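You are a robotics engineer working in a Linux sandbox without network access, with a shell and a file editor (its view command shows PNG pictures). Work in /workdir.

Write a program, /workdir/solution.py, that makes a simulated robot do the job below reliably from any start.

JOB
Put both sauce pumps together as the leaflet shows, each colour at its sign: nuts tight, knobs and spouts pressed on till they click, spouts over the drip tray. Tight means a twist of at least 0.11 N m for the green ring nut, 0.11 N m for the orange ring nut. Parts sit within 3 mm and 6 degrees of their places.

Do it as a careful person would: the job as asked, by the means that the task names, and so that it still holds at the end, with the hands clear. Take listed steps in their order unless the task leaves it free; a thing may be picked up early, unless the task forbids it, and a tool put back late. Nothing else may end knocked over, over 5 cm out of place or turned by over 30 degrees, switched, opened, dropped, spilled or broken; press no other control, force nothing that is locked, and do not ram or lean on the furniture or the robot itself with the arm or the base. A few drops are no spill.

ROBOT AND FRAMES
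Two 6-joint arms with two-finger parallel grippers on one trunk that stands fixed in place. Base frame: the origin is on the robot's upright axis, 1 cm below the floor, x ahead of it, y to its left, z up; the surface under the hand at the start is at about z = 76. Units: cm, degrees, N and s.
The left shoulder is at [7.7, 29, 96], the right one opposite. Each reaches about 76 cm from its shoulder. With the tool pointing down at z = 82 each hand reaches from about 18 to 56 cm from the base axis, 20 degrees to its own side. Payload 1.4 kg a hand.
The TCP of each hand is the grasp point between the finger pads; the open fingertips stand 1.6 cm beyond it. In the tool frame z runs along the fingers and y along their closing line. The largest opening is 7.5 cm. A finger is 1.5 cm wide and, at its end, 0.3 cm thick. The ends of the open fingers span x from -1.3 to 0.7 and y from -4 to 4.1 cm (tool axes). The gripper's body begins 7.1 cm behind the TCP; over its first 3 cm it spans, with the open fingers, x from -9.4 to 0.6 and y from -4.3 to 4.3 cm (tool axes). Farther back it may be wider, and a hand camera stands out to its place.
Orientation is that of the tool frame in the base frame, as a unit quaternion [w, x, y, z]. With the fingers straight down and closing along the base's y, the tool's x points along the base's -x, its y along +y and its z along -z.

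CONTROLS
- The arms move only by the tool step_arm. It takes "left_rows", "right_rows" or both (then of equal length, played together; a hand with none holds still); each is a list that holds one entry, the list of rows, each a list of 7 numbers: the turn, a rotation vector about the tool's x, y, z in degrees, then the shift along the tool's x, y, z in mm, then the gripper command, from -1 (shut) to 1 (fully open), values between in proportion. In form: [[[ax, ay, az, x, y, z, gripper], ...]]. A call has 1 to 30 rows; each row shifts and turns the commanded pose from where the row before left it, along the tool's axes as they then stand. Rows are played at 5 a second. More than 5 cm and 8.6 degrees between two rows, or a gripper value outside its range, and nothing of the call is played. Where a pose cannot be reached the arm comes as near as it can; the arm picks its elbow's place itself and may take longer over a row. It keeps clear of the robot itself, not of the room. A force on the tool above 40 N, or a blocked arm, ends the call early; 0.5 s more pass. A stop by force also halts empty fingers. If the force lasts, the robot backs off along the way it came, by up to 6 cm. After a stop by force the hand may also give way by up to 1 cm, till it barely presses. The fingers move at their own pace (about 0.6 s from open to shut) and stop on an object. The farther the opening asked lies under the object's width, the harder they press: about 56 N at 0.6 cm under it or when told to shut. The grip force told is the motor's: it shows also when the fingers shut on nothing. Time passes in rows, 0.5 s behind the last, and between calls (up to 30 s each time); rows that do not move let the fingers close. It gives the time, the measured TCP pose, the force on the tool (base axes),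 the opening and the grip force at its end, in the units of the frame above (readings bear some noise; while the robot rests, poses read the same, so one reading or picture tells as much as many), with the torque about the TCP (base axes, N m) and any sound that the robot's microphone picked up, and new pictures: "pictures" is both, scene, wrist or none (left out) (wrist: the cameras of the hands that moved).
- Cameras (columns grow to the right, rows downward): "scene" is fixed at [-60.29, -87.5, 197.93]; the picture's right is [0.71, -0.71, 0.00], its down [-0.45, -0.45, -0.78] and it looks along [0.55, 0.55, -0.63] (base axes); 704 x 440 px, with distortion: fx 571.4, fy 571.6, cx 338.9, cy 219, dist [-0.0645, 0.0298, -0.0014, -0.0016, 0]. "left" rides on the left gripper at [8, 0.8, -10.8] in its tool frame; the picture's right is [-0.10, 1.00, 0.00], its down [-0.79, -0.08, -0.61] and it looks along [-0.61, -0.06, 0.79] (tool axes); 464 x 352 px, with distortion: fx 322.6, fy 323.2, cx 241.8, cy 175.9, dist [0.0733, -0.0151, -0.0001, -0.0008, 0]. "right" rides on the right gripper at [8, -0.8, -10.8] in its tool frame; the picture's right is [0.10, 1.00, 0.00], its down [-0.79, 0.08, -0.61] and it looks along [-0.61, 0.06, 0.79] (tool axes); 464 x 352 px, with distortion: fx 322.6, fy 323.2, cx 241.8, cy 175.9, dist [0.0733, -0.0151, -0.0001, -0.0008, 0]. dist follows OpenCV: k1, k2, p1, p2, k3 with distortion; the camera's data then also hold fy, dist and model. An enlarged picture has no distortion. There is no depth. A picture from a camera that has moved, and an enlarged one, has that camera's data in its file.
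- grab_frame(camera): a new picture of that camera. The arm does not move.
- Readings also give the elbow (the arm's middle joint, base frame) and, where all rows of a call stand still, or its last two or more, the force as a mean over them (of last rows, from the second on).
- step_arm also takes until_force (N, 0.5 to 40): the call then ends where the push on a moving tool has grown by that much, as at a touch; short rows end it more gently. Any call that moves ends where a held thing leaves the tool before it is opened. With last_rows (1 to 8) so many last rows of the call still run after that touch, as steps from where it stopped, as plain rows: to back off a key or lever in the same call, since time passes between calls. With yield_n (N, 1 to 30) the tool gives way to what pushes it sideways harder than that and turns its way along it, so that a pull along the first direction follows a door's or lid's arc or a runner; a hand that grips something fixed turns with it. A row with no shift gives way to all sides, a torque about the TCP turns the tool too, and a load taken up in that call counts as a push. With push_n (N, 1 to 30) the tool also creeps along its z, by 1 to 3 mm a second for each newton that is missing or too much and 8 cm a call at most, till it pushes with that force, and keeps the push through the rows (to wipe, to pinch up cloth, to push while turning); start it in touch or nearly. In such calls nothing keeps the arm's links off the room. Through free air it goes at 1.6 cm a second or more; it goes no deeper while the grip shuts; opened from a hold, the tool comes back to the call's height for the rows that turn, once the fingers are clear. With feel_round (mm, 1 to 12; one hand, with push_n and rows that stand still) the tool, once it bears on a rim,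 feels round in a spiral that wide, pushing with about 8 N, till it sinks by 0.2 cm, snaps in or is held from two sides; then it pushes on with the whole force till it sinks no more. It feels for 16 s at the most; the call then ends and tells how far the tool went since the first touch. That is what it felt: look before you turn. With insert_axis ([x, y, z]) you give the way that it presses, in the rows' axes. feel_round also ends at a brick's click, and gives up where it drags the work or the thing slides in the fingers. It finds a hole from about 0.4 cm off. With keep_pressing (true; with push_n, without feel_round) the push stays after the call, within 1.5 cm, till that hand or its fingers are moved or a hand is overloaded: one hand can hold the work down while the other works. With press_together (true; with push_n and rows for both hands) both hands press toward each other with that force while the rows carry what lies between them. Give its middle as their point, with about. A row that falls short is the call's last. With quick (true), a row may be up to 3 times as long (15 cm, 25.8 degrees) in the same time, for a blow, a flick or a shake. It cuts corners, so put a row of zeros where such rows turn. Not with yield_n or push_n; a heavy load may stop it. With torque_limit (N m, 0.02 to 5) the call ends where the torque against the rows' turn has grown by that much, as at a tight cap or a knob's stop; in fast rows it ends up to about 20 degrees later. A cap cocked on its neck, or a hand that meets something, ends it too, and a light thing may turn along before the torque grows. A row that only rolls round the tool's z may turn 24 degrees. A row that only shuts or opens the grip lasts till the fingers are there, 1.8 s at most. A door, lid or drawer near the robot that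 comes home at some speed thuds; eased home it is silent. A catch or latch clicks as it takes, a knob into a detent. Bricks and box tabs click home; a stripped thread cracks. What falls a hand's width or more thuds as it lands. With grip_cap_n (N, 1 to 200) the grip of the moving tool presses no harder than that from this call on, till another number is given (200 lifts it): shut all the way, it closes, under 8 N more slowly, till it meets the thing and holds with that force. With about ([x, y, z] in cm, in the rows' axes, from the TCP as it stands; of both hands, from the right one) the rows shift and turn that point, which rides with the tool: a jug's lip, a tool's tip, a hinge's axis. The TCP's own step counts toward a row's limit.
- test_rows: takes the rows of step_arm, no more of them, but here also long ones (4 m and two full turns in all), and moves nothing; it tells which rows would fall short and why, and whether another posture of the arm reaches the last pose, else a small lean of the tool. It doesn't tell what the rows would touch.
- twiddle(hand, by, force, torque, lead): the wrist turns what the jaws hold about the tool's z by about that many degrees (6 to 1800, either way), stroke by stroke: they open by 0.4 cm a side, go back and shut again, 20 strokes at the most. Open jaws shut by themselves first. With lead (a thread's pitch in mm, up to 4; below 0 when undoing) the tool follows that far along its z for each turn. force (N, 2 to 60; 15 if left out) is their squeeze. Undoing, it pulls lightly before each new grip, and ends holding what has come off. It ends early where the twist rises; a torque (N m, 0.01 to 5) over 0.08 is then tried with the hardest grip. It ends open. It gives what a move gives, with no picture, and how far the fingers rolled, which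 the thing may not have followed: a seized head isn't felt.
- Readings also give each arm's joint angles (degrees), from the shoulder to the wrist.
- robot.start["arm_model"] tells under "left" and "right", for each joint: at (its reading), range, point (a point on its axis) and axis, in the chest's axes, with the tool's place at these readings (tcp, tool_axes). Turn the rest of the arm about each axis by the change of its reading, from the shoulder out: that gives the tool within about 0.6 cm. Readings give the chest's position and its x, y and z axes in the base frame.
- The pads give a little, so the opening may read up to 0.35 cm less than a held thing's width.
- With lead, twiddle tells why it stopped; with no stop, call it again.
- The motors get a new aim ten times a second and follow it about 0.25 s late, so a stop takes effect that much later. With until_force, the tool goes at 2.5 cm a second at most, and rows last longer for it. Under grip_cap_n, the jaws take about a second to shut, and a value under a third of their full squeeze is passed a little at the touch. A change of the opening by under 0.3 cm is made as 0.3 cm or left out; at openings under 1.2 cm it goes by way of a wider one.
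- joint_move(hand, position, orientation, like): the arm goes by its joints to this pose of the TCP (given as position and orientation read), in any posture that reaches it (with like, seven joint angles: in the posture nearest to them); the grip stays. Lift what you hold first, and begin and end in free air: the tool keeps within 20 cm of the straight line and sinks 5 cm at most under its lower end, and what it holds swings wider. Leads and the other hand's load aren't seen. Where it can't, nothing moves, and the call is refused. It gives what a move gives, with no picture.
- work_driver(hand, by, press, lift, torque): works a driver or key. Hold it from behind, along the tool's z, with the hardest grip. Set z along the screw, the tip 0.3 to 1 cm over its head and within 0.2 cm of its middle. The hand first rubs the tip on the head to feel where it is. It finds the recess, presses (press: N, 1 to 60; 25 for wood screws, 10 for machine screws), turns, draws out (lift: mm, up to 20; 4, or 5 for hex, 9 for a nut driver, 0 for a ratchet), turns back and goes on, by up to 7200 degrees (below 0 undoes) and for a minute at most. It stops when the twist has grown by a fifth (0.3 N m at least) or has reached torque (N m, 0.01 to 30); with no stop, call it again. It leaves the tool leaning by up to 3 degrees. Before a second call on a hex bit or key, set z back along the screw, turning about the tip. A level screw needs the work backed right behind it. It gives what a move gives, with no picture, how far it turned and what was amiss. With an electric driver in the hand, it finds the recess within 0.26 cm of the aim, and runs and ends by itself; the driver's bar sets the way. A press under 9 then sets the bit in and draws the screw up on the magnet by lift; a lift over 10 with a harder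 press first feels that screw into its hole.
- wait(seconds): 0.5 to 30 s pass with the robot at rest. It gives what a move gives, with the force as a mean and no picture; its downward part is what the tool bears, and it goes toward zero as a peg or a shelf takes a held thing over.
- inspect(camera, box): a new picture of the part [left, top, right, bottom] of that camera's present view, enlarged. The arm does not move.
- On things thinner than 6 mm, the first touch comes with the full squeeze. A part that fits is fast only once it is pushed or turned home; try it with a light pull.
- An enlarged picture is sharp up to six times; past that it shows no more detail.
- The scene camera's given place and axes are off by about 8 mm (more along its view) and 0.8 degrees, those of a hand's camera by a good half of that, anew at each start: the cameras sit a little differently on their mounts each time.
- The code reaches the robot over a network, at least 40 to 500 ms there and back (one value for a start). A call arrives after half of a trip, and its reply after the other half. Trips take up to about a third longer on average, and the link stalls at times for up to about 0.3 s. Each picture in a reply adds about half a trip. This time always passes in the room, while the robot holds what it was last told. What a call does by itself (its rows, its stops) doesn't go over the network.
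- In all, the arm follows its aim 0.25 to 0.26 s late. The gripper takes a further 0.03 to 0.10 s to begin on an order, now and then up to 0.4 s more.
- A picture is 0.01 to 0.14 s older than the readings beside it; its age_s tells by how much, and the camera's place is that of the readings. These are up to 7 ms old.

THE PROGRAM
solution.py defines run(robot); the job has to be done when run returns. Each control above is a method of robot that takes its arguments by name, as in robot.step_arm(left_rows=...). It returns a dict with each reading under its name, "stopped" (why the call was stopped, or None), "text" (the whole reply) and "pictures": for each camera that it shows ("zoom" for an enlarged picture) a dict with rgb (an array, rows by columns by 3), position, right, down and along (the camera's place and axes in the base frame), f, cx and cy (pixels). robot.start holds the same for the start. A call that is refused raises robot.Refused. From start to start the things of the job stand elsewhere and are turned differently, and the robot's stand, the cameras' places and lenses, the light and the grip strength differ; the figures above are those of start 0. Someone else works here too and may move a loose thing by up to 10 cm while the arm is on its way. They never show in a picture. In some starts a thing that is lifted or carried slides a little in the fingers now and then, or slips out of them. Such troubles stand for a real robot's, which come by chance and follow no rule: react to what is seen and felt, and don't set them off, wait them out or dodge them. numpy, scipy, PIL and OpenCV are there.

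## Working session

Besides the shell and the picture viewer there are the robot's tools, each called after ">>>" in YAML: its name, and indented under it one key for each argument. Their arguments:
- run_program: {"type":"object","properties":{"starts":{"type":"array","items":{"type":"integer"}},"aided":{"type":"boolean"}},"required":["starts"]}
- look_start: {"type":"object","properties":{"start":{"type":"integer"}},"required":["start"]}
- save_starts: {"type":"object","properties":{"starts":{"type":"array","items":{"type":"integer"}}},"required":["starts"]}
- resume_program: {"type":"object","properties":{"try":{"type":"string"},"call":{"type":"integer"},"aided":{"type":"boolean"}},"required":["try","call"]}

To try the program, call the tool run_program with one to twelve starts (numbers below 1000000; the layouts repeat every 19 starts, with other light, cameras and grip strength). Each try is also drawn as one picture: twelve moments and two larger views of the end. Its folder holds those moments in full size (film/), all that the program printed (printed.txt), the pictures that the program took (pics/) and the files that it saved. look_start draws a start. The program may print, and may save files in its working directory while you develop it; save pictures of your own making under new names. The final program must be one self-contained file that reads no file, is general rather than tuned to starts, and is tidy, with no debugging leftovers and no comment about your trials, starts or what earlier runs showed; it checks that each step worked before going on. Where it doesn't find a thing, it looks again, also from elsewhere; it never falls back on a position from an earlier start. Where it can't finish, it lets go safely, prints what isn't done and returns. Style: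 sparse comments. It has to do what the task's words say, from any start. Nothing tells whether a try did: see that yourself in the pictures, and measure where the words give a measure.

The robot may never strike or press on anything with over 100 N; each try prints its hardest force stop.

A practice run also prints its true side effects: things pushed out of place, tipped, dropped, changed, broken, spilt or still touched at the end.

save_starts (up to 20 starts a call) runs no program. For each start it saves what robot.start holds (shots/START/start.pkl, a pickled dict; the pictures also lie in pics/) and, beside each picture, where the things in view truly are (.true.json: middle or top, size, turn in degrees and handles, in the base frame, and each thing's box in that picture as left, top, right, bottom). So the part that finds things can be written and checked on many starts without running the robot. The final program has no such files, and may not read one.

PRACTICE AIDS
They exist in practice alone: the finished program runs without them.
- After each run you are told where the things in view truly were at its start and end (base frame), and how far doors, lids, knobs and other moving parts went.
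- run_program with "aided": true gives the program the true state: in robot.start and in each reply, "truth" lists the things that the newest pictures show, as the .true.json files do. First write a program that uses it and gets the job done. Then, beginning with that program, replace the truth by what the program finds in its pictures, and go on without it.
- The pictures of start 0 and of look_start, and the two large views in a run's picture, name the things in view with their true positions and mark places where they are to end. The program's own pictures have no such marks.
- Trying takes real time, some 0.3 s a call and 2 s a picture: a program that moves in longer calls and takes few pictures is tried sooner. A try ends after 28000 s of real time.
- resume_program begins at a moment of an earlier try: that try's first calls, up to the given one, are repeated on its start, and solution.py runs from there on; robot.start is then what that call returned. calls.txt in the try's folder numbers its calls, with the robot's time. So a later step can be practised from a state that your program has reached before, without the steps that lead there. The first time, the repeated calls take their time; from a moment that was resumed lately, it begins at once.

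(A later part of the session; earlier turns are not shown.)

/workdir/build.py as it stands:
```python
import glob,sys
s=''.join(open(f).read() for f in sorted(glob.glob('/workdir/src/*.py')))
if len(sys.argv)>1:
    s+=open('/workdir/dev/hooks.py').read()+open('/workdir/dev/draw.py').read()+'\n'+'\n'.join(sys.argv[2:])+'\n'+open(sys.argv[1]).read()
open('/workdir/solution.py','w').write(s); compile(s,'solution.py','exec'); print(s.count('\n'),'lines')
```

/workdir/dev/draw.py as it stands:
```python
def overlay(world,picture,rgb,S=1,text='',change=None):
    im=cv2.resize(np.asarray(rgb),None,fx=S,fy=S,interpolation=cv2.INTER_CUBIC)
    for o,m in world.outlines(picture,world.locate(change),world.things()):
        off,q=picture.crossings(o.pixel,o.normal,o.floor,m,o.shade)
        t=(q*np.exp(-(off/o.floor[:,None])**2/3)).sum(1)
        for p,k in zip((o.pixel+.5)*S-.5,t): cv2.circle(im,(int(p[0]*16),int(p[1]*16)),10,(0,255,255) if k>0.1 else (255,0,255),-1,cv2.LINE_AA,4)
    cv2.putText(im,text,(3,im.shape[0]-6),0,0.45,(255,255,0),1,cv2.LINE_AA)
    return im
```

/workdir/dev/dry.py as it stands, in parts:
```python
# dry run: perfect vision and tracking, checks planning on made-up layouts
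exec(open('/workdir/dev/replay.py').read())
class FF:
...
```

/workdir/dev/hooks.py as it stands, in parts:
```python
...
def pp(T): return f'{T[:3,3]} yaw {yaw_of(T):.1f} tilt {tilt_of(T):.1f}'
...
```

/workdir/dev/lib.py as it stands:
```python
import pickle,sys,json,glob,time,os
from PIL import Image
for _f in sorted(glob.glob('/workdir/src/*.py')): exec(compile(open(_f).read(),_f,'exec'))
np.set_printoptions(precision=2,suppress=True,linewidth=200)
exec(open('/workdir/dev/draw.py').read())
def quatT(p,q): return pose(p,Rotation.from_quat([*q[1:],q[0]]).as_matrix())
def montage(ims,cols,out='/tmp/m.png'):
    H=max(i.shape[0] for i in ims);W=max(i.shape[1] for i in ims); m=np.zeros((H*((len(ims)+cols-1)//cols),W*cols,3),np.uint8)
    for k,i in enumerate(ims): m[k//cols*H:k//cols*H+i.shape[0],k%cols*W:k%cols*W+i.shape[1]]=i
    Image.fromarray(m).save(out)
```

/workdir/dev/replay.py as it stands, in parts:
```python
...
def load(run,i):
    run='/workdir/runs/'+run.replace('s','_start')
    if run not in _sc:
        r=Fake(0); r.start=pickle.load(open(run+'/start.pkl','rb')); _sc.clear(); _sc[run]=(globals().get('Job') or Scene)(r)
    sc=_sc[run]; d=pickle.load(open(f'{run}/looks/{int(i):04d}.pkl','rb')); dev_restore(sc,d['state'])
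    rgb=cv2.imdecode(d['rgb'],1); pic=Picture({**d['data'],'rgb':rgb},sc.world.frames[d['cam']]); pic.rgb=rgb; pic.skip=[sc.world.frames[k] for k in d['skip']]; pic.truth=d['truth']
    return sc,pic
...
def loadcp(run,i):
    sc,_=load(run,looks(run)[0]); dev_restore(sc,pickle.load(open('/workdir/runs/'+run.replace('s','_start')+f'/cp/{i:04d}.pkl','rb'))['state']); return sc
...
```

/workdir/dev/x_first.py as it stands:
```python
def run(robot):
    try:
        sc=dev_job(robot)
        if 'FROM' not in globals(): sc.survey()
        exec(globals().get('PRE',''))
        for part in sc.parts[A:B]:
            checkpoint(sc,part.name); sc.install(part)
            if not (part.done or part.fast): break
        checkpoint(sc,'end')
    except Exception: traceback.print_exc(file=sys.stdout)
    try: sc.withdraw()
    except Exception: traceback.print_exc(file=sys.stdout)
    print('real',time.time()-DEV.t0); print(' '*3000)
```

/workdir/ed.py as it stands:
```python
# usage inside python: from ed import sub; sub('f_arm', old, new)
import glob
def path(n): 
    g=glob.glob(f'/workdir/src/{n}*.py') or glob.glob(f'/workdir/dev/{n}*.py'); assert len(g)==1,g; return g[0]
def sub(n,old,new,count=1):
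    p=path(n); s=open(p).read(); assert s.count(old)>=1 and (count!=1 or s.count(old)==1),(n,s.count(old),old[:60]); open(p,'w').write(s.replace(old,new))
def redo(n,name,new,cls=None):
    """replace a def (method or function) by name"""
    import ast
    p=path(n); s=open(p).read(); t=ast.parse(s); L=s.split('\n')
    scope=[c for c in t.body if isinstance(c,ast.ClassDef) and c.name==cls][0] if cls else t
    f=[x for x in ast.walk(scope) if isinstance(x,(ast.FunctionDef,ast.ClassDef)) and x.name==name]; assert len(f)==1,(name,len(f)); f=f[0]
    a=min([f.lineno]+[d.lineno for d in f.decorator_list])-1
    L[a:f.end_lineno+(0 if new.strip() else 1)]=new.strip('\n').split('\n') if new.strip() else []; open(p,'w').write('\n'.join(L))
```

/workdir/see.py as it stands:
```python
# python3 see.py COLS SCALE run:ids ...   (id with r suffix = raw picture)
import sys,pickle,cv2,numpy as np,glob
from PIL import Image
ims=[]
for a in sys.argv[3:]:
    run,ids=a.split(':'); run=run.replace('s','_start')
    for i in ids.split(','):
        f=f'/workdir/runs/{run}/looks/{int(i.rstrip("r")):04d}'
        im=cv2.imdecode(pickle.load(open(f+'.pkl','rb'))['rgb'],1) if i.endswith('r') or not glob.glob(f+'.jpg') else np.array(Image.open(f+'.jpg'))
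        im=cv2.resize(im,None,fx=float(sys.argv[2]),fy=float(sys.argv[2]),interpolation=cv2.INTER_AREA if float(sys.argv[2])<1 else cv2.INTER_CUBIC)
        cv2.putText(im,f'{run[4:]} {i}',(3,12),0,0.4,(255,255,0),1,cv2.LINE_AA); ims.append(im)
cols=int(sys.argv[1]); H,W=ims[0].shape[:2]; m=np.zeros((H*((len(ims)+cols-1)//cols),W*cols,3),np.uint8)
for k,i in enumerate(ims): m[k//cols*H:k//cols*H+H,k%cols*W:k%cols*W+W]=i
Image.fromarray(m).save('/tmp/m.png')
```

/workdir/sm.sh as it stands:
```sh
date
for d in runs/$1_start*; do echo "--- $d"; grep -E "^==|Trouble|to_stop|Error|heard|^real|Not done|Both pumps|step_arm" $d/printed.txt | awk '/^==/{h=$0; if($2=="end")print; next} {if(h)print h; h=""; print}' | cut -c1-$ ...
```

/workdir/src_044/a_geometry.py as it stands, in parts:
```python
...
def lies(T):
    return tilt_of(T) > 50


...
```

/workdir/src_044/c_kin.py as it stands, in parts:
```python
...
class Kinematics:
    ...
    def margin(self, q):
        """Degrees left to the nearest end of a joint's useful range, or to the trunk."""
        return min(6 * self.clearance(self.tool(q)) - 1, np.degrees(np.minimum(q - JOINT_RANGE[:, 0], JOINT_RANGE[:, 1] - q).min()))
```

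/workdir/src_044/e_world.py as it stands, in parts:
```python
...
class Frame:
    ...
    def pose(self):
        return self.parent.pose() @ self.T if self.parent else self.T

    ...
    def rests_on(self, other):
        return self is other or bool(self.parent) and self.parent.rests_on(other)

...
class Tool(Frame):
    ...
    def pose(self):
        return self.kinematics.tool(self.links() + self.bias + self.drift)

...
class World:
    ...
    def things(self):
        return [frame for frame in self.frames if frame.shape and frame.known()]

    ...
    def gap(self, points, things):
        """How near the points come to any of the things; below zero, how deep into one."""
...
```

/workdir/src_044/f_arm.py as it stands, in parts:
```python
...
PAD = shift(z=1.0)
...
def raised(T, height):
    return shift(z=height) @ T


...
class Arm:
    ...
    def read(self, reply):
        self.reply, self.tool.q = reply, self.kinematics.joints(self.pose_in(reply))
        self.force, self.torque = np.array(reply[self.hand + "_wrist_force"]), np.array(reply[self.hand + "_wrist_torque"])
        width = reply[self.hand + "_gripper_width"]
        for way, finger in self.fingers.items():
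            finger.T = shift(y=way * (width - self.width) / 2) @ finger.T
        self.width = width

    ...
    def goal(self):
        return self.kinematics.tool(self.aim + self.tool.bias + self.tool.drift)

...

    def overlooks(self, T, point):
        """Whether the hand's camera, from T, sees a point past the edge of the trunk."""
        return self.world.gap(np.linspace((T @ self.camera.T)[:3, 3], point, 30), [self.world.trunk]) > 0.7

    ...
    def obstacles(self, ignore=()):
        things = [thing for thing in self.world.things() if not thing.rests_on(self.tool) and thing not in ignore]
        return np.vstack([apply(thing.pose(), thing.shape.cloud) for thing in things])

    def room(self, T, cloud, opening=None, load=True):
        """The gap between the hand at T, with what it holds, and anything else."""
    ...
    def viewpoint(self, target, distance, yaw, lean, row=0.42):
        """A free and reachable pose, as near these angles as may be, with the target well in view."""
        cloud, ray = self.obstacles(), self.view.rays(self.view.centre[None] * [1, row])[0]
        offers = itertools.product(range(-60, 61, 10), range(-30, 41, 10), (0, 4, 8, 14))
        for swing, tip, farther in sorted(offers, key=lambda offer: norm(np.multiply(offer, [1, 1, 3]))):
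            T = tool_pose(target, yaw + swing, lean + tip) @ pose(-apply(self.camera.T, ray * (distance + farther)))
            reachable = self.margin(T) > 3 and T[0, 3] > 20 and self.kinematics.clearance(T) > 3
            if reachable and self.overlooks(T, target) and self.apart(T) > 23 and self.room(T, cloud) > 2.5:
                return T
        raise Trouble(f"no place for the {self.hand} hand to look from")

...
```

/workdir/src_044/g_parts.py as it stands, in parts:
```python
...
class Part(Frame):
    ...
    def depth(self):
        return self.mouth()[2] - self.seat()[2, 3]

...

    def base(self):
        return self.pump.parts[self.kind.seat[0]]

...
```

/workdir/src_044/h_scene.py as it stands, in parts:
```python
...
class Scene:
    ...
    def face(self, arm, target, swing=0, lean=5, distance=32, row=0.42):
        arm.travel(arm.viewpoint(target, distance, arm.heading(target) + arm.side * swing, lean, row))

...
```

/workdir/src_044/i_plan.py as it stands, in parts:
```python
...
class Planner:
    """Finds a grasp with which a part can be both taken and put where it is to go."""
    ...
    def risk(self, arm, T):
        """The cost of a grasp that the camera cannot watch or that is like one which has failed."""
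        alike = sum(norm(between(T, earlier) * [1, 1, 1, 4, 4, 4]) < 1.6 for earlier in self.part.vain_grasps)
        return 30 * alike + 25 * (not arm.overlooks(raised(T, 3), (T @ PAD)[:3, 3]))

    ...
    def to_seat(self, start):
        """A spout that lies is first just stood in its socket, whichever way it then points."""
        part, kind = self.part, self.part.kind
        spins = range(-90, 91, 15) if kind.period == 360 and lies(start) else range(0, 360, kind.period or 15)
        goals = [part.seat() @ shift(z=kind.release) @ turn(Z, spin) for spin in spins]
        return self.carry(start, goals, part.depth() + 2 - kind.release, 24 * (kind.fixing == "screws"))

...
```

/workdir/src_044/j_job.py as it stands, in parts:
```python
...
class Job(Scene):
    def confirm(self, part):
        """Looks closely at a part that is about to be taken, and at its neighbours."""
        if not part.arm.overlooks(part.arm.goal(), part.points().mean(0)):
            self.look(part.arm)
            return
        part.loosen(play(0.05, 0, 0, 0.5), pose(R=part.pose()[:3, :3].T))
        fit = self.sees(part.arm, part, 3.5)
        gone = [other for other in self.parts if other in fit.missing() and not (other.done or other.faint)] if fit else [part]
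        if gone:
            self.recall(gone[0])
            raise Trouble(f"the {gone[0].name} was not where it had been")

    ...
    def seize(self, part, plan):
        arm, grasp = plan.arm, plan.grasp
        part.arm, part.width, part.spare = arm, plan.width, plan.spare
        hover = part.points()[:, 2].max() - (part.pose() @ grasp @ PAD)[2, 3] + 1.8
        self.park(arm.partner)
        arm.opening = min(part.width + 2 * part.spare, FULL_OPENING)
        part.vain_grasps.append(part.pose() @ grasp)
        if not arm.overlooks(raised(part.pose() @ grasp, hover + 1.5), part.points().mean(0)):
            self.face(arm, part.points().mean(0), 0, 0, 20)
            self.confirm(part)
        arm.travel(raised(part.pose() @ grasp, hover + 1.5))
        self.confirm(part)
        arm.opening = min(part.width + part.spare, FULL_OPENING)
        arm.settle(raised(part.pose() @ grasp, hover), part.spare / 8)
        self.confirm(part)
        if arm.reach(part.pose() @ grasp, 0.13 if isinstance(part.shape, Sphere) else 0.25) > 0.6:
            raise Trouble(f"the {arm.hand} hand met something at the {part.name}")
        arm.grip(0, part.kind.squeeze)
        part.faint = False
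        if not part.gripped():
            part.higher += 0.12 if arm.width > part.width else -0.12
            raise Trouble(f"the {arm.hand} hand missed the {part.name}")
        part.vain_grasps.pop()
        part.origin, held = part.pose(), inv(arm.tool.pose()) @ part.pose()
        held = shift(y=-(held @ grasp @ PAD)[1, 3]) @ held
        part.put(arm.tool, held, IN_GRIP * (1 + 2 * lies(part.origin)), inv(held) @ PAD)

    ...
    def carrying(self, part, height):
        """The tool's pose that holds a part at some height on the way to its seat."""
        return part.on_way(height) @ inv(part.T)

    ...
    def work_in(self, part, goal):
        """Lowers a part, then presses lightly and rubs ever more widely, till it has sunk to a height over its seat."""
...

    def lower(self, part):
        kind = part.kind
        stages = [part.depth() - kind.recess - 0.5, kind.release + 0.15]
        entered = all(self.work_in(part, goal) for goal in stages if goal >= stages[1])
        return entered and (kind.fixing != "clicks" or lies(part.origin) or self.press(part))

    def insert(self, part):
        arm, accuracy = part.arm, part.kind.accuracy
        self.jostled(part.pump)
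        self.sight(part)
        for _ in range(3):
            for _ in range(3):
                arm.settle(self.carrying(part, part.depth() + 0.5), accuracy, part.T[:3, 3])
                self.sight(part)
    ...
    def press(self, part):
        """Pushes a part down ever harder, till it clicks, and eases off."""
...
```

```bash
cd /workdir && cat > e.py <<'E'
from ed import *
redo('j_','lower','''
    def lower(self, part):
        """Where the hand cannot follow it all the way in, a loose part slides the last bit by itself."""
        arm, kind, cloud = part.arm, part.kind, part.arm.obstacles()
        inside, last = part.depth() - kind.recess - 0.5, kind.release + 0.15
        while kind.fixing == "rests" and last < inside / 2:
            T = self.carrying(part, last)
            if arm.margin(T) > -4 and arm.room(T, cloud, load=False) > -0.4:
                break
            last += 0.2
        entered = all(self.work_in(part, goal) for goal in (inside, last) if goal >= last)
        return entered and (kind.fixing != "clicks" or lies(part.origin) or self.press(part))
''')
redo('f_','overlooks','''
    def overlooks(self, T, point, things):
        """Whether the hand's camera, from T, sees a point past the things."""
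        return self.world.gap(np.linspace((T @ self.camera.T)[:3, 3], point, 30)[:-3], things) > 0.5
''')
sub('f_','self.overlooks(T, target) and','self.overlooks(T, target, [self.world.trunk]) and')
sub('i_','(not arm.overlooks(raised(T, 3), (T @ PAD)[:3, 3]))','(not arm.overlooks(raised(T, 3), (T @ PAD)[:3, 3], self.things))')
sub('j_','''        if not part.arm.overlooks(part.arm.goal(), part.points().mean(0)):
''','''        if part.hidden(part.arm.goal()):
''')
sub('j_','''        if not arm.overlooks(raised(part.pose() @ grasp, hover + 1.5), part.points().mean(0)):
            self.face(arm, part.points().mean(0), 0, 0, 20)
            self.confirm(part)
''','''        for swing in (0, 40, -40) if part.hidden(raised(part.pose() @ grasp, hover + 1.5)) else ():
            self.face(arm, part.points().mean(0), swing, 10, 20)
            self.confirm(part)
            if not part.hidden(arm.goal()):
                break
''')
sub('g_','''    def base(self):''','''    def hidden(self, T):
        others = [thing for thing in self.world.things() if thing is not self and not thing.rests_on(self.arm.tool)]
        points = self.points()
        return not self.arm.overlooks(T, points[points[:, 2] > points[:, 2].max() - 2].mean(0), others)

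    def base(self):''')
E
python3 e.py; cat > /tmp/t.py <<'E'
exec(open('/workdir/dev/replay.py').read())
import re
for run in ('044s41','044s40'):
    txt=open('/workdir/runs/'+run.replace('s','_start')+'/printed.txt').read()
    for c,name,ok,pr in re.findall(r'sees\[(\d+)\] (\w+ \w+) (\w+) ([\d.]+)',txt):
        sc,pic=load(run,c); p=[p for p in sc.parts if p.name==name][0]
        if p.hidden(p.arm.goal()): print(run,c,name,ok,pr)
sc=loadcp('044s41',390); t=time.time(); p=sc.parts[7]; pl=Planner(sc,p).to_seat(p.pose()); print(pl.cost,pp(p.pose()@pl.grasp),time.time()-t)
E
python3 /tmp/t.py & python3 dev/dry.py 35.5,2.5,-4; wait
```

```text
044s41 393 orange ball False 0.00
044s41 412 orange ball False 0.00
044s41 431 orange ball True 0.43
044s41 433 orange ball True 0.38
49.15955573209759 [26.57 -0.97 77.27] yaw -105.0 tilt 145.0 7.991486310958862
(35.5, 2.5, -4) RELAY onut 4s onut:l45/212
```

```bash
cd /workdir && python3 build.py dev/x_first.py 'A,B=0,20'
```

```text
2231 lines
```

>>> run_program:
  starts: [8,9,10,11]

```text
start 8: the program ran to its end; ended at 1618 s after 795 calls; force stops 0; side effects: none; picture: runs/045_start8/film.png
truly, at the start (base frame, cm): sauce station middle [44.8, -2.1, 77.1], turned -94.0 degrees; sauce jar middle [56.8, 14.7, 79.6], turned -93.0 degrees; green jar lid middle [57.4, 25.2, 76.7], turned -93.0 degrees; green pump barrel middle [44.7, 13.4, 80.2], turned -93.0 degrees; valve ball middle [38.1, 15.1, 76.1], turned 12.0 degrees; pump spring middle [36.0, 18.9, 77.3], turned -93.0 degrees; green piston middle [45.1, 20.2, 79.6], turned -93.0 degrees; portion collar middle [36.4, 24.4, 76.1], turned -93.0 degrees; sauce jar middle [54.8, -20.6, 79.6], turned -93.0 degrees; orange jar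 lid middle [54.2, -31.1, 76.7], turned -93.0 degrees; orange pump barrel middle [42.9, -17.9, 80.2], turned -93.0 degrees; valve ball middle [35.8, -17.4, 76.1], turned 24.0 degrees; pump spring middle [33.6, -22.4, 77.3], turned -93.0 degrees; orange piston middle [42.5, -24.7, 79.6], turned -93.0 degrees; portion collar middle [33.3, -27.9, 76.1], turned -93.0 degrees; green ring nut middle [36.7, 30.4, 76.2], turned -93.0 degrees
truly, at the end (base frame, cm): sauce station middle [44.8, -2.1, 77.1], turned -94.0 degrees; sauce jar middle [48.6, 2.4, 79.9], turned -95.0 degrees; green jar lid middle [48.6, 2.5, 84.8], turned -95.0 degrees; green pump barrel middle [50.8, 2.3, 82.0], turned -97.0 degrees; valve ball middle [50.7, 2.4, 78.4], turned 20.0 degrees; pump spring middle [50.7, 2.3, 81.4], turned -133.0 degrees; green piston middle [50.8, 2.4, 87.7], turned -111.0 degrees; portion collar middle [50.7, 2.4, 88.2], turned -111.0 degrees; sauce jar middle [47.9, -7.1, 79.9], turned -95.0 degrees; orange jar lid middle [47.9, -7.1, 84.8], turned -95.0 degrees; orange pump barrel middle [50.1, -7.2, 82.0], turned -97.0 degrees; orange piston middle [50.1, -7.2, 87.7], turned -70.0 degrees; portion collar middle [50.1, -7.2, 88.2], turned -67.0 degrees; green ring nut middle [50.8, 2.3, 86.5], turned -133.0 degrees; green pump knob middle [50.8, 2.4, 92.0], turned -128.0 degrees; green spout middle [42.0, 3.1, 88.2], turned -95.0 degrees

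start 9: the program ran to its end; ended at 2046 s after 1002 calls; force stops 0; side effects: none; picture: runs/045_start9/film.png
truly, at the start (base frame, cm): sauce station middle [50.5, 7.8, 77.6], turned -90.0 degrees; sauce jar middle [60.0, 25.5, 80.1], turned -90.0 degrees; green jar lid middle [60.0, 36.0, 77.2], turned -90.0 degrees; green pump barrel middle [48.0, 23.5, 80.7], turned -90.0 degrees; valve ball middle [37.3, 0.7, 76.1], turned -132.0 degrees; pump spring middle [39.0, 28.5, 77.8], turned -90.0 degrees; green piston middle [48.0, 30.3, 80.1], turned -90.0 degrees; portion collar middle [39.0, 34.0, 76.6], turned -90.0 degrees; sauce jar middle [62.3, -9.5, 80.1], turned -90.0 degrees; orange jar lid middle [62.3, -20.0, 77.2], turned -90.0 degrees; orange pump barrel middle [50.3, -7.6, 80.7], turned -90.0 degrees; valve ball middle [43.9, -5.8, 76.6], turned -57.0 degrees; pump spring middle [41.3, -12.7, 77.8], turned -90.0 degrees; orange piston middle [50.3, -14.4, 80.1], turned -90.0 degrees; portion collar middle [41.3, -18.2, 76.6], turned -90.0 degrees; green ring nut middle [39.0, 40.0, 76.7], turned -90.0 degrees
truly, at the end (base frame, cm): sauce station middle [50.5, 7.8, 77.6], turned -90.0 degrees; sauce jar middle [53.9, 12.6, 80.4], turned -91.0 degrees; green jar lid middle [53.9, 12.6, 85.3], turned -91.0 degrees; green pump barrel middle [56.1, 12.6, 82.5], turned -93.0 degrees; valve ball middle [56.1, 12.7, 78.9], turned 1.0 degrees; pump spring middle [56.2, 12.6, 81.9], turned -114.0 degrees; green piston middle [56.1, 12.7, 88.2], turned -83.0 degrees; portion collar middle [56.2, 12.7, 88.6], turned -109.0 degrees; sauce jar middle [53.9, 3.0, 80.4], turned -90.0 degrees; orange jar lid middle [53.8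, 3.0, 85.3], turned -90.0 degrees; orange pump barrel middle [56.1, 3.1, 82.5], turned -92.0 degrees; valve ball middle [56.1, 3.1, 78.9], turned -68.0 degrees; pump spring middle [56.0, 3.1, 81.9], turned -92.0 degrees; orange piston middle [56.0, 3.0, 88.2], turned -76.0 degrees; portion collar middle [56.0, 3.0, 88.6], turned -77.0 degrees; green ring nut middle [56.1, 12.6, 87.0], turned -124.0 degrees

start 10: the program ran to its end; ended at 1723 s after 869 calls; force stops 0; side effects: none; picture: runs/045_start10/film.png
truly, at the start (base frame, cm): sauce station middle [41.8, 2.2, 77.9], turned -84.0 degrees; sauce jar middle [51.3, 21.1, 80.4], turned -83.0 degrees; green jar lid middle [50.0, 31.5, 77.5], turned -83.0 degrees; green pump barrel middle [39.7, 17.6, 81.0], turned -83.0 degrees; valve ball middle [33.3, 16.9, 76.9], turned 174.0 degrees; pump spring middle [30.1, 21.4, 78.1], turned -83.0 degrees; green piston middle [38.8, 24.3, 80.4], turned -83.0 degrees; portion collar middle [29.4, 26.9, 76.9], turned -83.0 degrees; sauce jar middle [52.1, -14.2, 80.4], turned -117.0 degrees; orange jar lid middle [54.3, -24.8, 77.5], turned -84.0 degrees; orange pump barrel middle [41.0, -13.7, 81.0], turned -84.0 degrees; valve ball middle [34.7, -11.3, 76.9], turned -9.0 degrees; pump spring middle [32.6, -19.6, 78.1], turned -84.0 degrees; orange piston middle [41.8, -20.4, 80.4], turned -84.0 degrees; portion collar middle [33.2, -25.1, 76.9], turned -84.0 degrees; green ring nut middle [28.7, 32.8, 77.0], turned -83.0 degrees
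truly, at the end (base frame, cm): sauce station middle [41.8, 2.2, 77.9], turned -84.0 degrees; sauce jar middle [44.8, 7.4, 80.7], turned -84.0 degrees; green jar lid middle [44.8, 7.4, 85.6], turned -84.0 degrees; green pump barrel middle [47.0, 7.7, 82.8], turned -84.0 degrees; valve ball middle [47.1, 7.7, 79.2], turned -125.0 degrees; pump spring middle [47.0, 7.7, 82.2], turned -78.0 degrees; green piston middle [38.8, 24.3, 80.4], turned -83.0 degrees; portion collar middle [29.4, 26.9, 76.9], turned -83.0 degrees; sauce jar middle [45.8, -2.1, 80.7], turned -84.0 degrees; orange jar lid middle [45.8, -2.0, 85.6], turned -84.0 degrees; orange pump barrel middle [48.0, -1.8, 82.8], turned -84.0 degrees; valve ball middle [48.0, -1.8, 79.2], turned -35.0 degrees; pump spring middle [32.6, -19.6, 78.1], turned -84.0 degrees; orange piston middle [41.8, -20.4, 80.4], turned -84.0 degrees; portion collar middle [33.2, -25.1, 76.9], turned -84.0 degrees; green ring nut middle [28.7, 32.8, 77.0], turned -83.0 degrees

start 11: the program ran to its end; ended at 2055 s after 898 calls; force stops 0; side effects: none; picture: runs/045_start11/film.png
truly, at the start (base frame, cm): sauce station middle [50.4, 6.1, 76.5], turned -93.0 degrees; sauce jar middle [61.4, 23.2, 79.0], turned -93.0 degrees; green jar lid middle [62.0, 33.7, 76.1], turned -93.0 degrees; green pump barrel middle [45.5, 22.4, 79.6], turned -101.0 degrees; valve ball middle [36.6, 11.7, 75.0], turned -16.0 degrees; pump spring middle [40.6, 27.3, 76.7], turned -93.0 degrees; green piston middle [49.7, 28.7, 79.0], turned -93.0 degrees; portion collar middle [40.9, 32.8, 75.5], turned -93.0 degrees; sauce jar middle [56.7, -11.9, 79.0], turned -94.0 degrees; orange jar lid middle [56.1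, -22.3, 76.1], turned -94.0 degrees; orange pump barrel middle [44.9, -9.1, 79.6], turned -94.0 degrees; valve ball middle [35.9, -8.1, 75.5], turned -94.0 degrees; pump spring middle [35.6, -13.5, 76.7], turned -94.0 degrees; orange piston middle [44.4, -15.9, 79.0], turned -94.0 degrees; portion collar middle [35.2, -19.0, 75.5], turned -94.0 degrees; green ring nut middle [41.2, 38.8, 75.6], turned -93.0 degrees
truly, at the end (base frame, cm): sauce station middle [50.4, 6.1, 76.5], turned -93.0 degrees; sauce jar middle [54.0, 10.8, 79.3], turned -93.0 degrees; green jar lid middle [54.0, 10.9, 84.2], turned -93.0 degrees; green pump barrel middle [56.2, 10.8, 81.4], turned -95.0 degrees; valve ball middle [56.1, 10.7, 77.8], turned 125.0 degrees; pump spring middle [56.2, 10.7, 80.8], turned -119.0 degrees; green piston middle [56.2, 10.9, 87.1], turned -135.0 degrees; portion collar middle [56.2, 10.8, 87.5], turned -132.0 degrees; sauce jar middle [53.6, 1.2, 79.3], turned -93.0 degrees; orange jar lid middle [53.5, 1.2, 84.2], turned -92.0 degrees; orange pump barrel middle [55.7, 1.2, 81.4], turned -93.0 degrees; valve ball middle [55.7, 1.2, 77.8], turned -100.0 degrees; orange piston middle [55.8, 1.2, 87.1], turned -103.0 degrees; portion collar middle [55.8, 1.3, 87.5], turned 19.0 degrees; green ring nut middle [56.2, 10.8, 85.9], turned -127.0 degrees; green pump knob middle [56.2, 10.9, 91.4], turned -125.0 degrees
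```

```bash
cd /workdir && ./sm.sh 045 | grep -v -E "snap|knob @|spout @"; awk '/^== green spring/,0' runs/045_start10/printed.txt | cut -c1-190 | head -90
```

```text
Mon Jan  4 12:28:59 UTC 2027
--- runs/045_start10
== green spring @call 263 t=625 real=683
Trouble: the green spring has not sunk into its barrel.
Trouble: the green spring has not sunk into its barrel.
Trouble: the left hand missed the green spring.
Trouble: the green spring was not where it had been.
Trouble: the green spring was not found.
Trouble: the green spring was not found.
Trouble: the green spring was not found.
== end @call 866 t=1710 real=2040
== end @call 866 t=1710 real=2040
real 2043.8951380252838
--- runs/045_start11
== green nut @call 402 t=958 real=1247
   [508] step_arm: stopped in row 2 (left hand): the held thing left the tool; the commanded pose is now the measured one ['stopped in row 2 (left hand): the held thing l
Trouble: stopped in row 2 (left hand): the held thing left the tool; the commanded pose is now the measured one.
== end @call 894 t=2042 real=3347
== end @call 894 t=2042 real=3347
real 3355.353620290756
--- runs/045_start8
== end @call 791 t=1608 real=2527
== end @call 791 t=1608 real=2527
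real 2533.678247451782
--- runs/045_start9
== green jar @call 78 t=148 real=146
Trouble: the green jar was not where it had been.
== green barrel @call 206 t=391 real=413
   [215] step_arm: stopped in row 6 (left hand): the held thing left the tool; the commanded pose is now the measured one ['stopped in row 6 (left hand): the held thing l
Trouble: stopped in row 6 (left hand): the held thing left the tool; the commanded pose is now the measured one.
== green nut @call 433 t=901 real=1067
   [544] step_arm: None ['left hand out of reach, approached as far as the arm can: row 1 (row 1: joint 4 at its end (1 is at the shoulder); short by 0.9 cm and 1.0 degre
Trouble: the left arm fell short.
   [557] step_arm: stopped in row 2 (left hand): the held thing left the tool; the commanded pose is now the measured one ['stopped in row 2 (left hand): the held thing l
Trouble: stopped in row 2 (left hand): the held thing left the tool; the commanded pose is now the measured one.
   [572] step_arm: stopped in row 2 (left hand): the held thing left the tool; the commanded pose is now the measured one ['stopped in row 2 (left hand): the held thing l
Trouble: stopped in row 2 (left hand): the held thing left the tool; the commanded pose is now the measured one.
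   [587] step_arm: stopped in row 2 (left hand): the held thing left the tool; the commanded pose is now the measured one ['stopped in row 2 (left hand): the held thing l
Trouble: stopped in row 2 (left hand): the held thing left the tool; the commanded pose is now the measured one.
   [612] step_arm: stopped in row 2 (left hand): the held thing left the tool; the commanded pose is now the measured one ['stopped in row 2 (left hand): the held thing l
Trouble: stopped in row 2 (left hand): the held thing left the tool; the commanded pose is now the measured one.
   [629] step_arm: stopped in row 2 (left hand): the held thing left the tool; the commanded pose is now the measured one ['stopped in row 2 (left hand): the held thing l
Trouble: stopped in row 2 (left hand): the held thing left the tool; the commanded pose is now the measured one.
== end @call 998 t=2034 real=3299
== end @call 998 t=2034 real=3299
real 3307.0706231594086
== green spring @call 263 t=625 real=683
  to_seat[263] green spring left cost 2 lean 15 pad [0.  0.  3.3] goal [46.21  7.11 86.29] yaw 5.0 tilt 0.3
  travel[264] right to [ 28. -34. 102.] err [ 0.23  0.2  -0.12] q [ -8. -11.  15.  70.   2.  -8.]
  travel[265] left to [29.37 21.03 84.68] err [-0.11  0.26 -0.  ] q [-20.  -0.  47.  28.   0.   3.]
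   look 266 l x1.7 lfing:77 lfing:80 stat:41 gtray:73 gspri:61 gpist:62 gcoll:79 gknob:77
  sees[266] green spring True 0.70 [29.6 20.9 76.4] yaw 6.5 tilt 0.5
  settle[267] err [ 0.04 -0.03 -0.  ] F [ 0.5 -1.3  1.1]
   look 268 l x1.5 lfing:80 lfing:81 stat:39 gtray:70 gspri:65 gpist:73 gcoll:82 gknob:78
  sees[268] green spring True 0.74 [29.56 20.95 76.39] yaw 6.5 tilt 0.6
  reach[269] left err [0.09 0.06 0.06] F [-0.3  0.6  0.5]
  grip[270] left (0, 15) width 2.17 F [-0.3  0.5  1.2] grip 15.7
  move[271] left err [ 0.1   0.15 -0.02] F [ 0.7  0.3 -0.9] M [-0.01  0.   -0.04]
  move[273] left err [ 0.11 -0.04  0.61] F [1.2 0.2 0.4] M [ 0.    0.   -0.04]
  travel[273] left to [46.13  7.14 93.6 ] err [ 0.11 -0.04  0.61] q [-29.  41. -31.  64.   2.  -4.]
  travel[274] right to [ 40.66 -15.05  96.96] err [ 0.11 -0.24  0.02] q [ 17.   9.   9.  46.  29. -50.]
   look 275 r x1.0 rfing:74 rfing:76 stat:66 gtray:71 gjar:56 glid:81 gbarr:73 gspri:56 gnut:55 gcoll:58 gknob:61 ojar:63 olid:77 obarr:66
  likeliest[277] green spring score 0.48 proof 0.89 station 0.74
   look 276 l x1.5 lfing:72 lfing:68 stat:68 gtray:76 gjar:59 glid:68 gbarr:77 gspri:40 otray:81 ojar:54 olid:83 obarr:62
   look 277 r x3.7 gtray:86 glid:84 gbarr:83 gspri:78
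  sight[277] green spring 0.48 off [ 0.31 -0.21  9.19] yaw -0.4 tilt 0.8 pad [ 0.07 -0.09  3.26] lean 14.6
  settle[281] err [ 0.03 -0.05 -0.1 ] F [ 0.8 -1.6  0. ]
  likeliest[283] green spring score 0.37 proof 0.51 station 0.74
   look 282 l x1.7 lfing:69 lfing:66 stat:69 gtray:67 gjar:62 glid:74 gbarr:75 gspri:45 otray:75 ojar:60 olid:82 obarr:57
   look 283 r x4.3 gtray:86 glid:83 gbarr:83 gspri:41
  sight[283] green spring 0.37 off [-0.05 -0.13  7.8 ] yaw 0.0 tilt 0.7 pad [ 0.08 -0.08  3.25] lean 14.5
  settle[287] err [ 0.04 -0.04 -0.08] F [ 2.1 -0.9 -0.9]
  likeliest[289] green spring score 0.36 proof 0.48 station 0.73
   look 288 l x1.7 lfing:73 lfing:67 stat:65 gtray:70 gjar:62 glid:72 gbarr:74 gspri:41 otray:75 ojar:62 olid:84 obarr:59
   look 289 r x4.3 gtray:86 glid:85 gbarr:81 gspri:41
  sight[289] green spring 0.36 off [ 0.01 -0.07  7.81] yaw -0.1 tilt 0.0 pad [ 0.07 -0.08  3.24] lean 14.5
  move[290] left err [ 0.    0.08 -0.04] F [ 2.5 -1.7  0.9] M [0.03 0.01 0.01]
  work_in[290] True rise 6.46 goal 6.90 miss 0.07
  move[291] left err [0.07 0.01 0.41] F [-0.5  0.1  7.5] M [ 0.   -0.01  0.01]
  bear[292] (1.8, 0, 0) d [ 0.09 -0.02  0.57] F [-0.1 -1.4  8.7] M [0.03 0.   0.  ]
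  work_in[292] True rise 5.93 goal 5.95 miss 0.09
  grip[293] left (3.4000000000000004,) width 3.35 F [-0.5 -0.3  0.5] grip 0.1
  move[294] left err [0.11 0.09 0.25] F [ 1.3 -1.5  0.1] M [-0.01  0.03  0.03]
   look 295 l x1.8 lfing:73 lfing:76 stat:68 gtray:58 gjar:61 glid:77 gbarr:61 gspri:40 ojar:44 olid:81 obarr:59
  sees[295] green spring True 0.46 [46.15  7.1  86.07] yaw 5.0 tilt 0.9
Trouble: the green spring has not sunk into its barrel.
  move[296] left err [ 0.18  0.07 -0.06] F [-5.2  2.  -2.7] M [ 0.   -0.06  0.03]
  move[297] right err [0.22 0.05 0.1 ] F [1.2 0.7 0.5] M [-0.03  0.07 -0.05]
  to_seat[297] green spring left cost 8 lean 20 pad [0.  0.  3.3] goal [46.2   7.16 86.23] yaw 5.0 tilt 0.3
  travel[298] right to [ 28. -34. 102.] err [-0.23 -0.03  0.1 ] q [ -9. -12.  15.  71.   2.  -9.]
  move[300] left err [-0.   -0.18  0.16] F [ 2.3 -0.7  1.2] M [0.02 0.03 0.02]
  travel[300] left to [45.79  7.2  94.33] err [-0.   -0.18  0.16] q [-30.  33. -20.  55.   3.  -5.]
   look 301 l x1.6 lfing:70 lfing:82 stat:64 gtray:61 gjar:65 glid:70 gbarr:64 gspri:53 otray:73 ojar:61 olid:83 obarr:60
  sees[301] green spring True 0.61 [46.12  7.05 86.1 ] yaw 5.0 tilt 1.3
  settle[303] err [-0.12  0.05 -0.07] F [-0.2 -1.5  0.9]
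   look 304 l x1.5 lfing:64 lfing:78 stat:63 gtray:65 gjar:64 glid:71 gbarr:67 gspri:55 otray:76 ojar:49 olid:83 obarr:63
  sees[304] green spring True 0.63 [46.16  7.04 86.12] yaw 5.0 tilt 1.5
  reach[305] left err [0.05 0.06 0.17] F [-0.3 -0.2  0. ]
  grip[306] left (0, 15) width 2.17 F [-1.2 -0.1  0.2] grip 16.4
  move[307] left err [-0.07  0.28 -0.39] F [ 1.3 -1.1 -1.5] M [-0.02 -0.01 -0.01]
  move[309] left err [-0.02 -0.01 -0.49] F [ 0.6 -0.9  0.7] M [0.04 0.06 0.02]
  travel[309] left to [45.87  7.3  93.46] err [-0.02 -0.01 -0.49] q [-29.  34. -19.  53.   3.  -4.]
  travel[310] right to [ 40.69 -14.96  96.91] err [ 0.07 -0.03  0.09] q [ 17.  10.   9.  47.  30. -50.]
   look 311 r x1.0 rfing:77 rfing:76 stat:64 gtray:72 gjar:59 glid:79 gbarr:19 gspri:26 gpist:39 gnut:55 gcoll:64 gknob:64 gspou:52 ojar:53 olid:77 obarr:67
  likeliest[313] green spring score 0.29 proof 0.61 station 0.49
   look 312 l x1.6 lfing:69 lfing:73 stat:64 gtray:58 gjar:65 glid:60 gbarr:18 gspri:53 otray:80 ojar:39 olid:83 obarr:59
   look 313 r x4.0 gtray:71 gjar:23 glid:86 gbarr:14 gspri:14 obarr:60
  sight[313] green spring 0.29 off [ 1.22 -0.49  8.06] yaw 0.4 tilt 12.8 pad [-0.43  0.26  3.61] lean 6.4
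  settle[316] err [ 0.01 -0.1  -0.05] F [ 2.5 -3.2  0.2]
  likeliest[318] green spring score 0.25 proof 0.36 station 0.40
   look 317 l x1.9 lfing:70 lfing:68 stat:68 gtray:60 gjar:62 glid:35 gbarr:27 gspri:29 olid:82 obarr:54
   look 318 r x4.3 gtray:68 glid:49 gbarr:18 gspri:31 obarr:54
  sight[318] green spring 0.25 off [-1.06  0.39  8.87] yaw -1.3 tilt 12.9 pad [-0.04  0.07  2.85] lean 19.1
  settle[320] err [ 0.04  0.01 -0.11] F [-2.6  0.3 -0.5]
  likeliest[322] green spring score 0.33 proof 0.51 station 0.60
   look 321 l x1.6 lfing:62 lfing:73 stat:64 gtray:70 gjar:63 glid:65 gbarr:48 gspri:35 otray:65 ojar:58 olid:82 obarr:60
   look 322 r x4.3 gtray:87 glid:51 gbarr:65 gspri:45 obarr:58
  sight[322] green spring 0.33 off [ 0.29 -0.01  7.8 ] yaw 1.7 tilt 5.8 pad [ 0.1  -0.04  2.88] lean 13.7
  settle[326] err [-0.04 -0.05 -0.05] F [ 2.2 -1.5 -0.6]
  likeliest[328] green spring score 0.44 proof 0.69 station 0.61
   look 327 l x1.7 lfing:72 lfing:59 stat:63 gtray:69 gjar:52 glid:63 gbarr:55 gspri:48 otray:73 ojar:56 olid:83 obarr:57
   look 328 r x4.3 gtray:87 glid:54 gbarr:69 gspri:60 obarr:62
  sight[328] green spring 0.44 off [-0.5   0.12  7.1 ] yaw 2.2 tilt 15.4 pad [-0.27  0.08  3.55] lean 28.8
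  move[329] left err [-0.06  0.07  0.17] F [ 2.3 -1.   0.8] M [ 0.02  0.03 -0.02]
  work_in[329] True rise 6.67 goal 6.90 miss 0.07
  move[330] left err [ 0.16 -0.17  0.9 ] F [-1.8  0.1  8.5] M [ 0.06  0.02 -0.01]
  bear[331] (1.8, 0, 0) d [ 0.26 -0.18  0.62] F [ 0.4 -0.3  2.6] M [-0.03 -0.02 -0.02]
  bear[332] (1.8, 0.2, 0.0) d [-0.08  0.06  0.1 ] F [ 0.4 -0.8  2.9] M [0.01 0.03 0.  ]
  bear[333] (1.8, 0.35, 0.0) d [ 0.24 -0.13  0.48] F [ 0.7 -1.9  2.7] M [0.04 0.03 0.  ]
  work_in[333] True rise 5.87 goal 5.95 miss 0.27
  grip[334] left (3.4000000000000004,) width 3.38 F [ 1.  -1.3  1.3] grip 0.1
  move[335] left err [-0.07  0.15 -0.1 ] F [-1.2  0.1 -1.3] M [-0.02 -0.04 -0.01]
   look 336 l x1.7 lfing:72 lfing:61 gjar:53 glid:80 gbarr:64 gspri:48 ojar:55 olid:81 obarr:64
  sees[336] green spring True 0.56 [46.15  7.   86.24] yaw 5.2 tilt 1.0
Trouble: the green spring has not sunk into its barrel.
  move[337] left err [0.05 0.13 0.02] F [ 0.   0.3 -0.9] M [-0.01  0.   -0.01]
```

```bash
cd /workdir && awk '/^== green spring/,0' runs/045_start10/printed.txt | cut -c1-190 | sed -n 91,125p;  python3 see.py 4 0.7 045s10:289r,295r,304r,312r,313r,318r,322r,328r,336r,342r,344r,345r
```

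```text
  move[338] right err [0.16 0.33 0.08] F [-0.8  0.1  0.3] M [ 0.04 -0.01 -0.01]
  to_seat[338] green spring left cost 8 lean 20 pad [0.  0.  3.3] goal [46.19  7.05 86.24] yaw 5.2 tilt 0.3
  travel[339] right to [ 28. -34. 102.] err [-0.04 -0.15  0.16] q [ -9. -12.  15.  70.   2.  -9.]
  travel[340] left to [45.79  7.09 94.49] err [-0.03  0.15  0.03] q [-30.  33. -20.  55.   4.  -5.]
   look 341 l x1.6 lfing:73 lfing:80 stat:54 gtray:61 gjar:56 glid:67 gbarr:64 gspri:59 otray:75 ojar:60 olid:82 obarr:61
  sees[341] green spring True 0.67 [46.03  7.07 86.24] yaw 5.2 tilt 1.3
  settle[342] err [ 0.16  0.09 -0.  ] F [-0.8  0.1 -0.2]
   look 343 l x1.5 lfing:66 lfing:77 stat:65 gtray:65 gjar:63 glid:71 gbarr:65 gspri:56 otray:80 ojar:58 olid:84 obarr:62
  sees[343] green spring True 0.64 [46.04  7.04 86.25] yaw 5.1 tilt 1.5
  reach[344] left err [0.03 0.15 0.07] F [-0.5  0.1  0.6]
  grip[345] left (0, 15) width 0.03 F [-0.6  0.5 -0.4] grip 0.0
Trouble: the left hand missed the green spring.
  grip[346] left (2.4,) width 2.42 F [0.1 0.1 1.2] grip 0.0
  move[347] left err [0.17 0.14 0.25] F [ 0.   0.4 -0.8] M [-0.04 -0.04 -0.02]
  move[348] right err [-0.1  -0.12  0.27] F [-1.1  1.2 -1. ] M [ 0.01 -0.03 -0.03]
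  to_seat[348] green spring left cost 13 lean 20 pad [ 0.02 -0.04  3.19] goal [46.17  7.07 86.25] yaw 35.1 tilt 0.3
  travel[349] left to [45.79  7.22 94.51] err [ 0.   -0.    0.02] q [-29.  34. -22.  58.  -7.  24.]
  sees[350] green spring False 0.00 [46.04  7.04 86.25] yaw 5.1 tilt 1.5
  travel[351] left to [ 31.68  25.52 101.08] err [-0.35  0.01 -0.12] q [-9.  2.  5. 76.  0.  1.]
   look 352 l x1.0 lfing:81 lfing:69 stat:53 gtray:71 gjar:56 glid:72 gpist:65 gknob:81 gspou:49 ojar:56 olid:66 obarr:51
  travel[353] left to [ 34.04  12.43 105.79] err [ 0.13 -0.14  0.01] q [-32.  12. -17.  79.  -0.   1.]
   look 354 l x1.0 lfing:66 lfing:80 stat:50 gtray:79 gjar:55 glid:67 gbarr:62 otray:65 ojar:59 olid:49 obarr:55 ospri:75 opist:67 onut:51 ocoll:64 oknob:73 ospou:40
  finds[355] green spring False 0.00 0.00 [45.7   7.41 86.16] yaw 4.9 tilt 1.5
  finds[356] green spring False 0.00 0.03 [32.46 -3.07 77.23] yaw 0.1 tilt 0.2
  finds[357] green spring False 0.00 0.00 [32.37 -1.94 77.25] yaw 0.1 tilt 0.1
  finds[358] green spring False 0.00 0.03 [32.59 -1.25 78.39] yaw -80.2 tilt 87.9
  finds[359] green spring False 0.00 0.00 [38.66 -7.06 77.84] yaw 23.4 tilt 92.2
  finds[360] green spring False 0.00 0.00 [32.85 -4.74 78.39] yaw -81.4 tilt 90.1
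  travel[361] left to [26.9  10.46 98.93] err [ 0.29 -0.26 -0.02] q [-40.   9.   3.  72.   3. -22.]
   look 362 l x1.0 lfing:79 lfing:65 stat:51 gtray:74 gjar:46 glid:74 gbarr:60 gpist:70 gknob:64 otray:69 ojar:51 olid:44 obarr:59 ospri:72 opist:57 oknob:74 ospou:48
  finds[363] green spring False 0.00 0.10 [45.75  7.12 86.17] yaw 5.3 tilt 1.5
  finds[364] green spring False 0.00 0.04 [32.27 -1.33 78.42] yaw -82.1 tilt 88.5
  finds[365] green spring False 0.00 0.00 [32.02  0.98 78.53] yaw -78.0 tilt 89.3
  travel[366] left to [ 33.78   7.22 105.75] err [ 0.11  0.34 -0.21] q [-38.  19. -26.  83.   9. -31.]
   look 367 l x1.0 lfing:61 lfing:80 stat:71 gtray:86 gjar:55 glid:79 gbarr:58 otray:73 ojar:55 olid:59 obarr:53 opist:55Traceback (most recent call last):
  File "/workdir/see.py", line 9, in <module>
    im=cv2.imdecode(pickle.load(open(f+'.pkl','rb'))['rgb'],1) if i.endswith('r') or not glob.glob(f+'.jpg') else np.array(Image.open(f+'.jpg'))
                                ~~~~^^^^^^^^^^^^^^^
FileNotFoundError: [Errno 2] No such file or directory: '/workdir/runs/045_start10/looks/0342.pkl'
```

View /tmp/m.png

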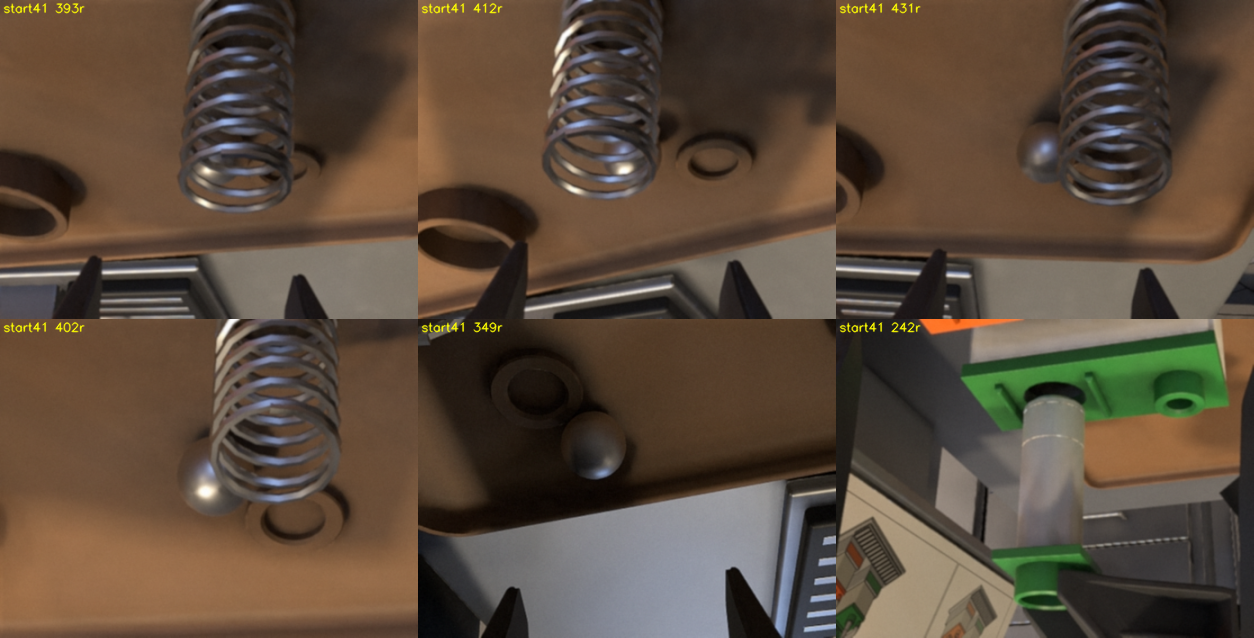

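```bash
cd /workdir && python3 see.py 4 0.7 045s10:289r,295r,304r,312r,313r,318r,322r,328r,336r,341r,343r,350r; grep -h -A22 -E "^== (green|orange) spring" runs/04[245]_start*/printed.txt >/dev/null; for f in runs/03[78]_start* runs/04[245]_start*; do awk '/^== (green|orange) spring/{p=1} /^== green piston/{p=0} p&&/work_in/{n++; if(n%2==0)print prev, $0} {prev=$0}' $f/printed.txt | cut -c1-170; done
```

```text
  move[339] left err [-0.01  0.07 -0.03] F [-2.8  1.  -0.5] M [-0.01  0.01  0.03]   work_in[339] True rise 5.52 goal 5.95 miss 0.07
  move[374] right err [ 0.01 -0.18  0.28] F [ 2.4 -0.1  0.7] M [0.   0.02 0.05]   work_in[374] True rise 5.83 goal 5.95 miss 0.19
  bear[299] (1.8, 0.2, 0.0) d [-0.18  0.14 -0.67] F [ 1.2 -1.5  1.8] M [ 0.08  0.01 -0.01]   work_in[299] True rise 4.99 goal 5.95 miss 0.23
  bear[337] (1.8, 0.2, 0.0) d [0.32 0.15 0.02] F [-1.1 -1.5 -1.8] M [ 0.04 -0.03  0.04]   work_in[337] True rise 5.93 goal 5.95 miss 0.35
  move[341] left err [-0.05 -0.12  0.36] F [ 3.  -2.5  0.9] M [0.05 0.02 0.01]   work_in[341] True rise 5.92 goal 5.95 miss 0.13
  move[374] right err [-0.01 -0.14 -0.65] F [1.  0.1 0.6] M [-0.03  0.04  0.03]   work_in[374] True rise 4.89 goal 5.95 miss 0.22
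  move[295] left err [ 0.01  0.1  -0.15] F [ 3.9 -0.5  1.6] M [-0.02  0.02  0.03]   work_in[295] True rise 6.35 goal 6.90 miss 0.10
  move[327] right err [-0.04 -0.03  0.05] F [ 0.5 -1.1  1.1] M [-0.03  0.02  0.02]   work_in[327] True rise 6.55 goal 6.90 miss 0.05
  bear[325] (1.8, 0.5, 0.0) d [ 0.2  -0.13  0.63] F [ 2.7 -0.7  3.5] M [ 0.08 -0.01  0.03]   work_in[325] False rise 6.03 goal 5.95 miss 0.24
  bear[345] (1.8, 0.5, 0.0) d [ 0.02 -0.08 -0.05] F [ 1.7 -1.4  3. ] M [-0.03  0.01  0.03]   work_in[345] True rise 5.44 goal 5.95 miss 0.09
  move[380] right err [ 0.01 -0.12 -0.1 ] F [ 2.   1.4 -0.4] M [-0.02  0.03  0.  ]   work_in[380] True rise 5.45 goal 5.95 miss 0.14
  move[481] left err [0.01 0.04 0.09] F [0.1 0.  0.9] M [ 0.01 -0.02  0.02]   work_in[481] True rise 5.64 goal 5.95 miss 0.04
  move[520] right err [-0.04 -0.01 -0.21] F [ 0.6 -0.2  0.7] M [ 0.    0.04 -0.01]   work_in[520] True rise 5.33 goal 5.95 miss 0.08
  bear[292] (1.8, 0, 0) d [ 0.09 -0.02  0.57] F [-0.1 -1.4  8.7] M [0.03 0.   0.  ]   work_in[292] True rise 5.93 goal 5.95 miss 0.09
  bear[333] (1.8, 0.35, 0.0) d [ 0.24 -0.13  0.48] F [ 0.7 -1.9  2.7] M [0.04 0.03 0.  ]   work_in[333] True rise 5.87 goal 5.95 miss 0.27
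  bear[304] (1.8, 0, 0) d [-0.26  0.04 -0.7 ] F [ 0.5 -0.4  0.5] M [0.03 0.01 0.  ]   work_in[304] True rise 5.85 goal 6.90 miss 0.26
  move[332] right err [0.25 0.3  0.23] F [1.5 0.1 2.2] M [-0.08 -0.02  0.02]   work_in[332] True rise 6.75 goal 6.90 miss 0.49
  move[272] left err [ 0.04 -0.02  0.13] F [ 1.8 -1.   0.8] M [0.01 0.03 0.02]   work_in[272] True rise 5.68 goal 5.95 miss 0.04
  move[300] right err [-0.08  0.02  0.04] F [1.5 1.7 0.5] M [-0.06  0.    0.01]   work_in[300] True rise 5.59 goal 5.95 miss 0.08
  move[354] left err [-0.    0.07 -0.19] F [ 3.  -1.4  0. ] M [-0.02  0.06  0.03]   work_in[354] True rise 5.35 goal 5.95 miss 0.09
  move[381] right err [0.29 0.02 0.19] F [1.4 0.4 1.4] M [-0.02  0.01  0.  ]   work_in[381] True rise 5.75 goal 5.95 miss 0.32
```

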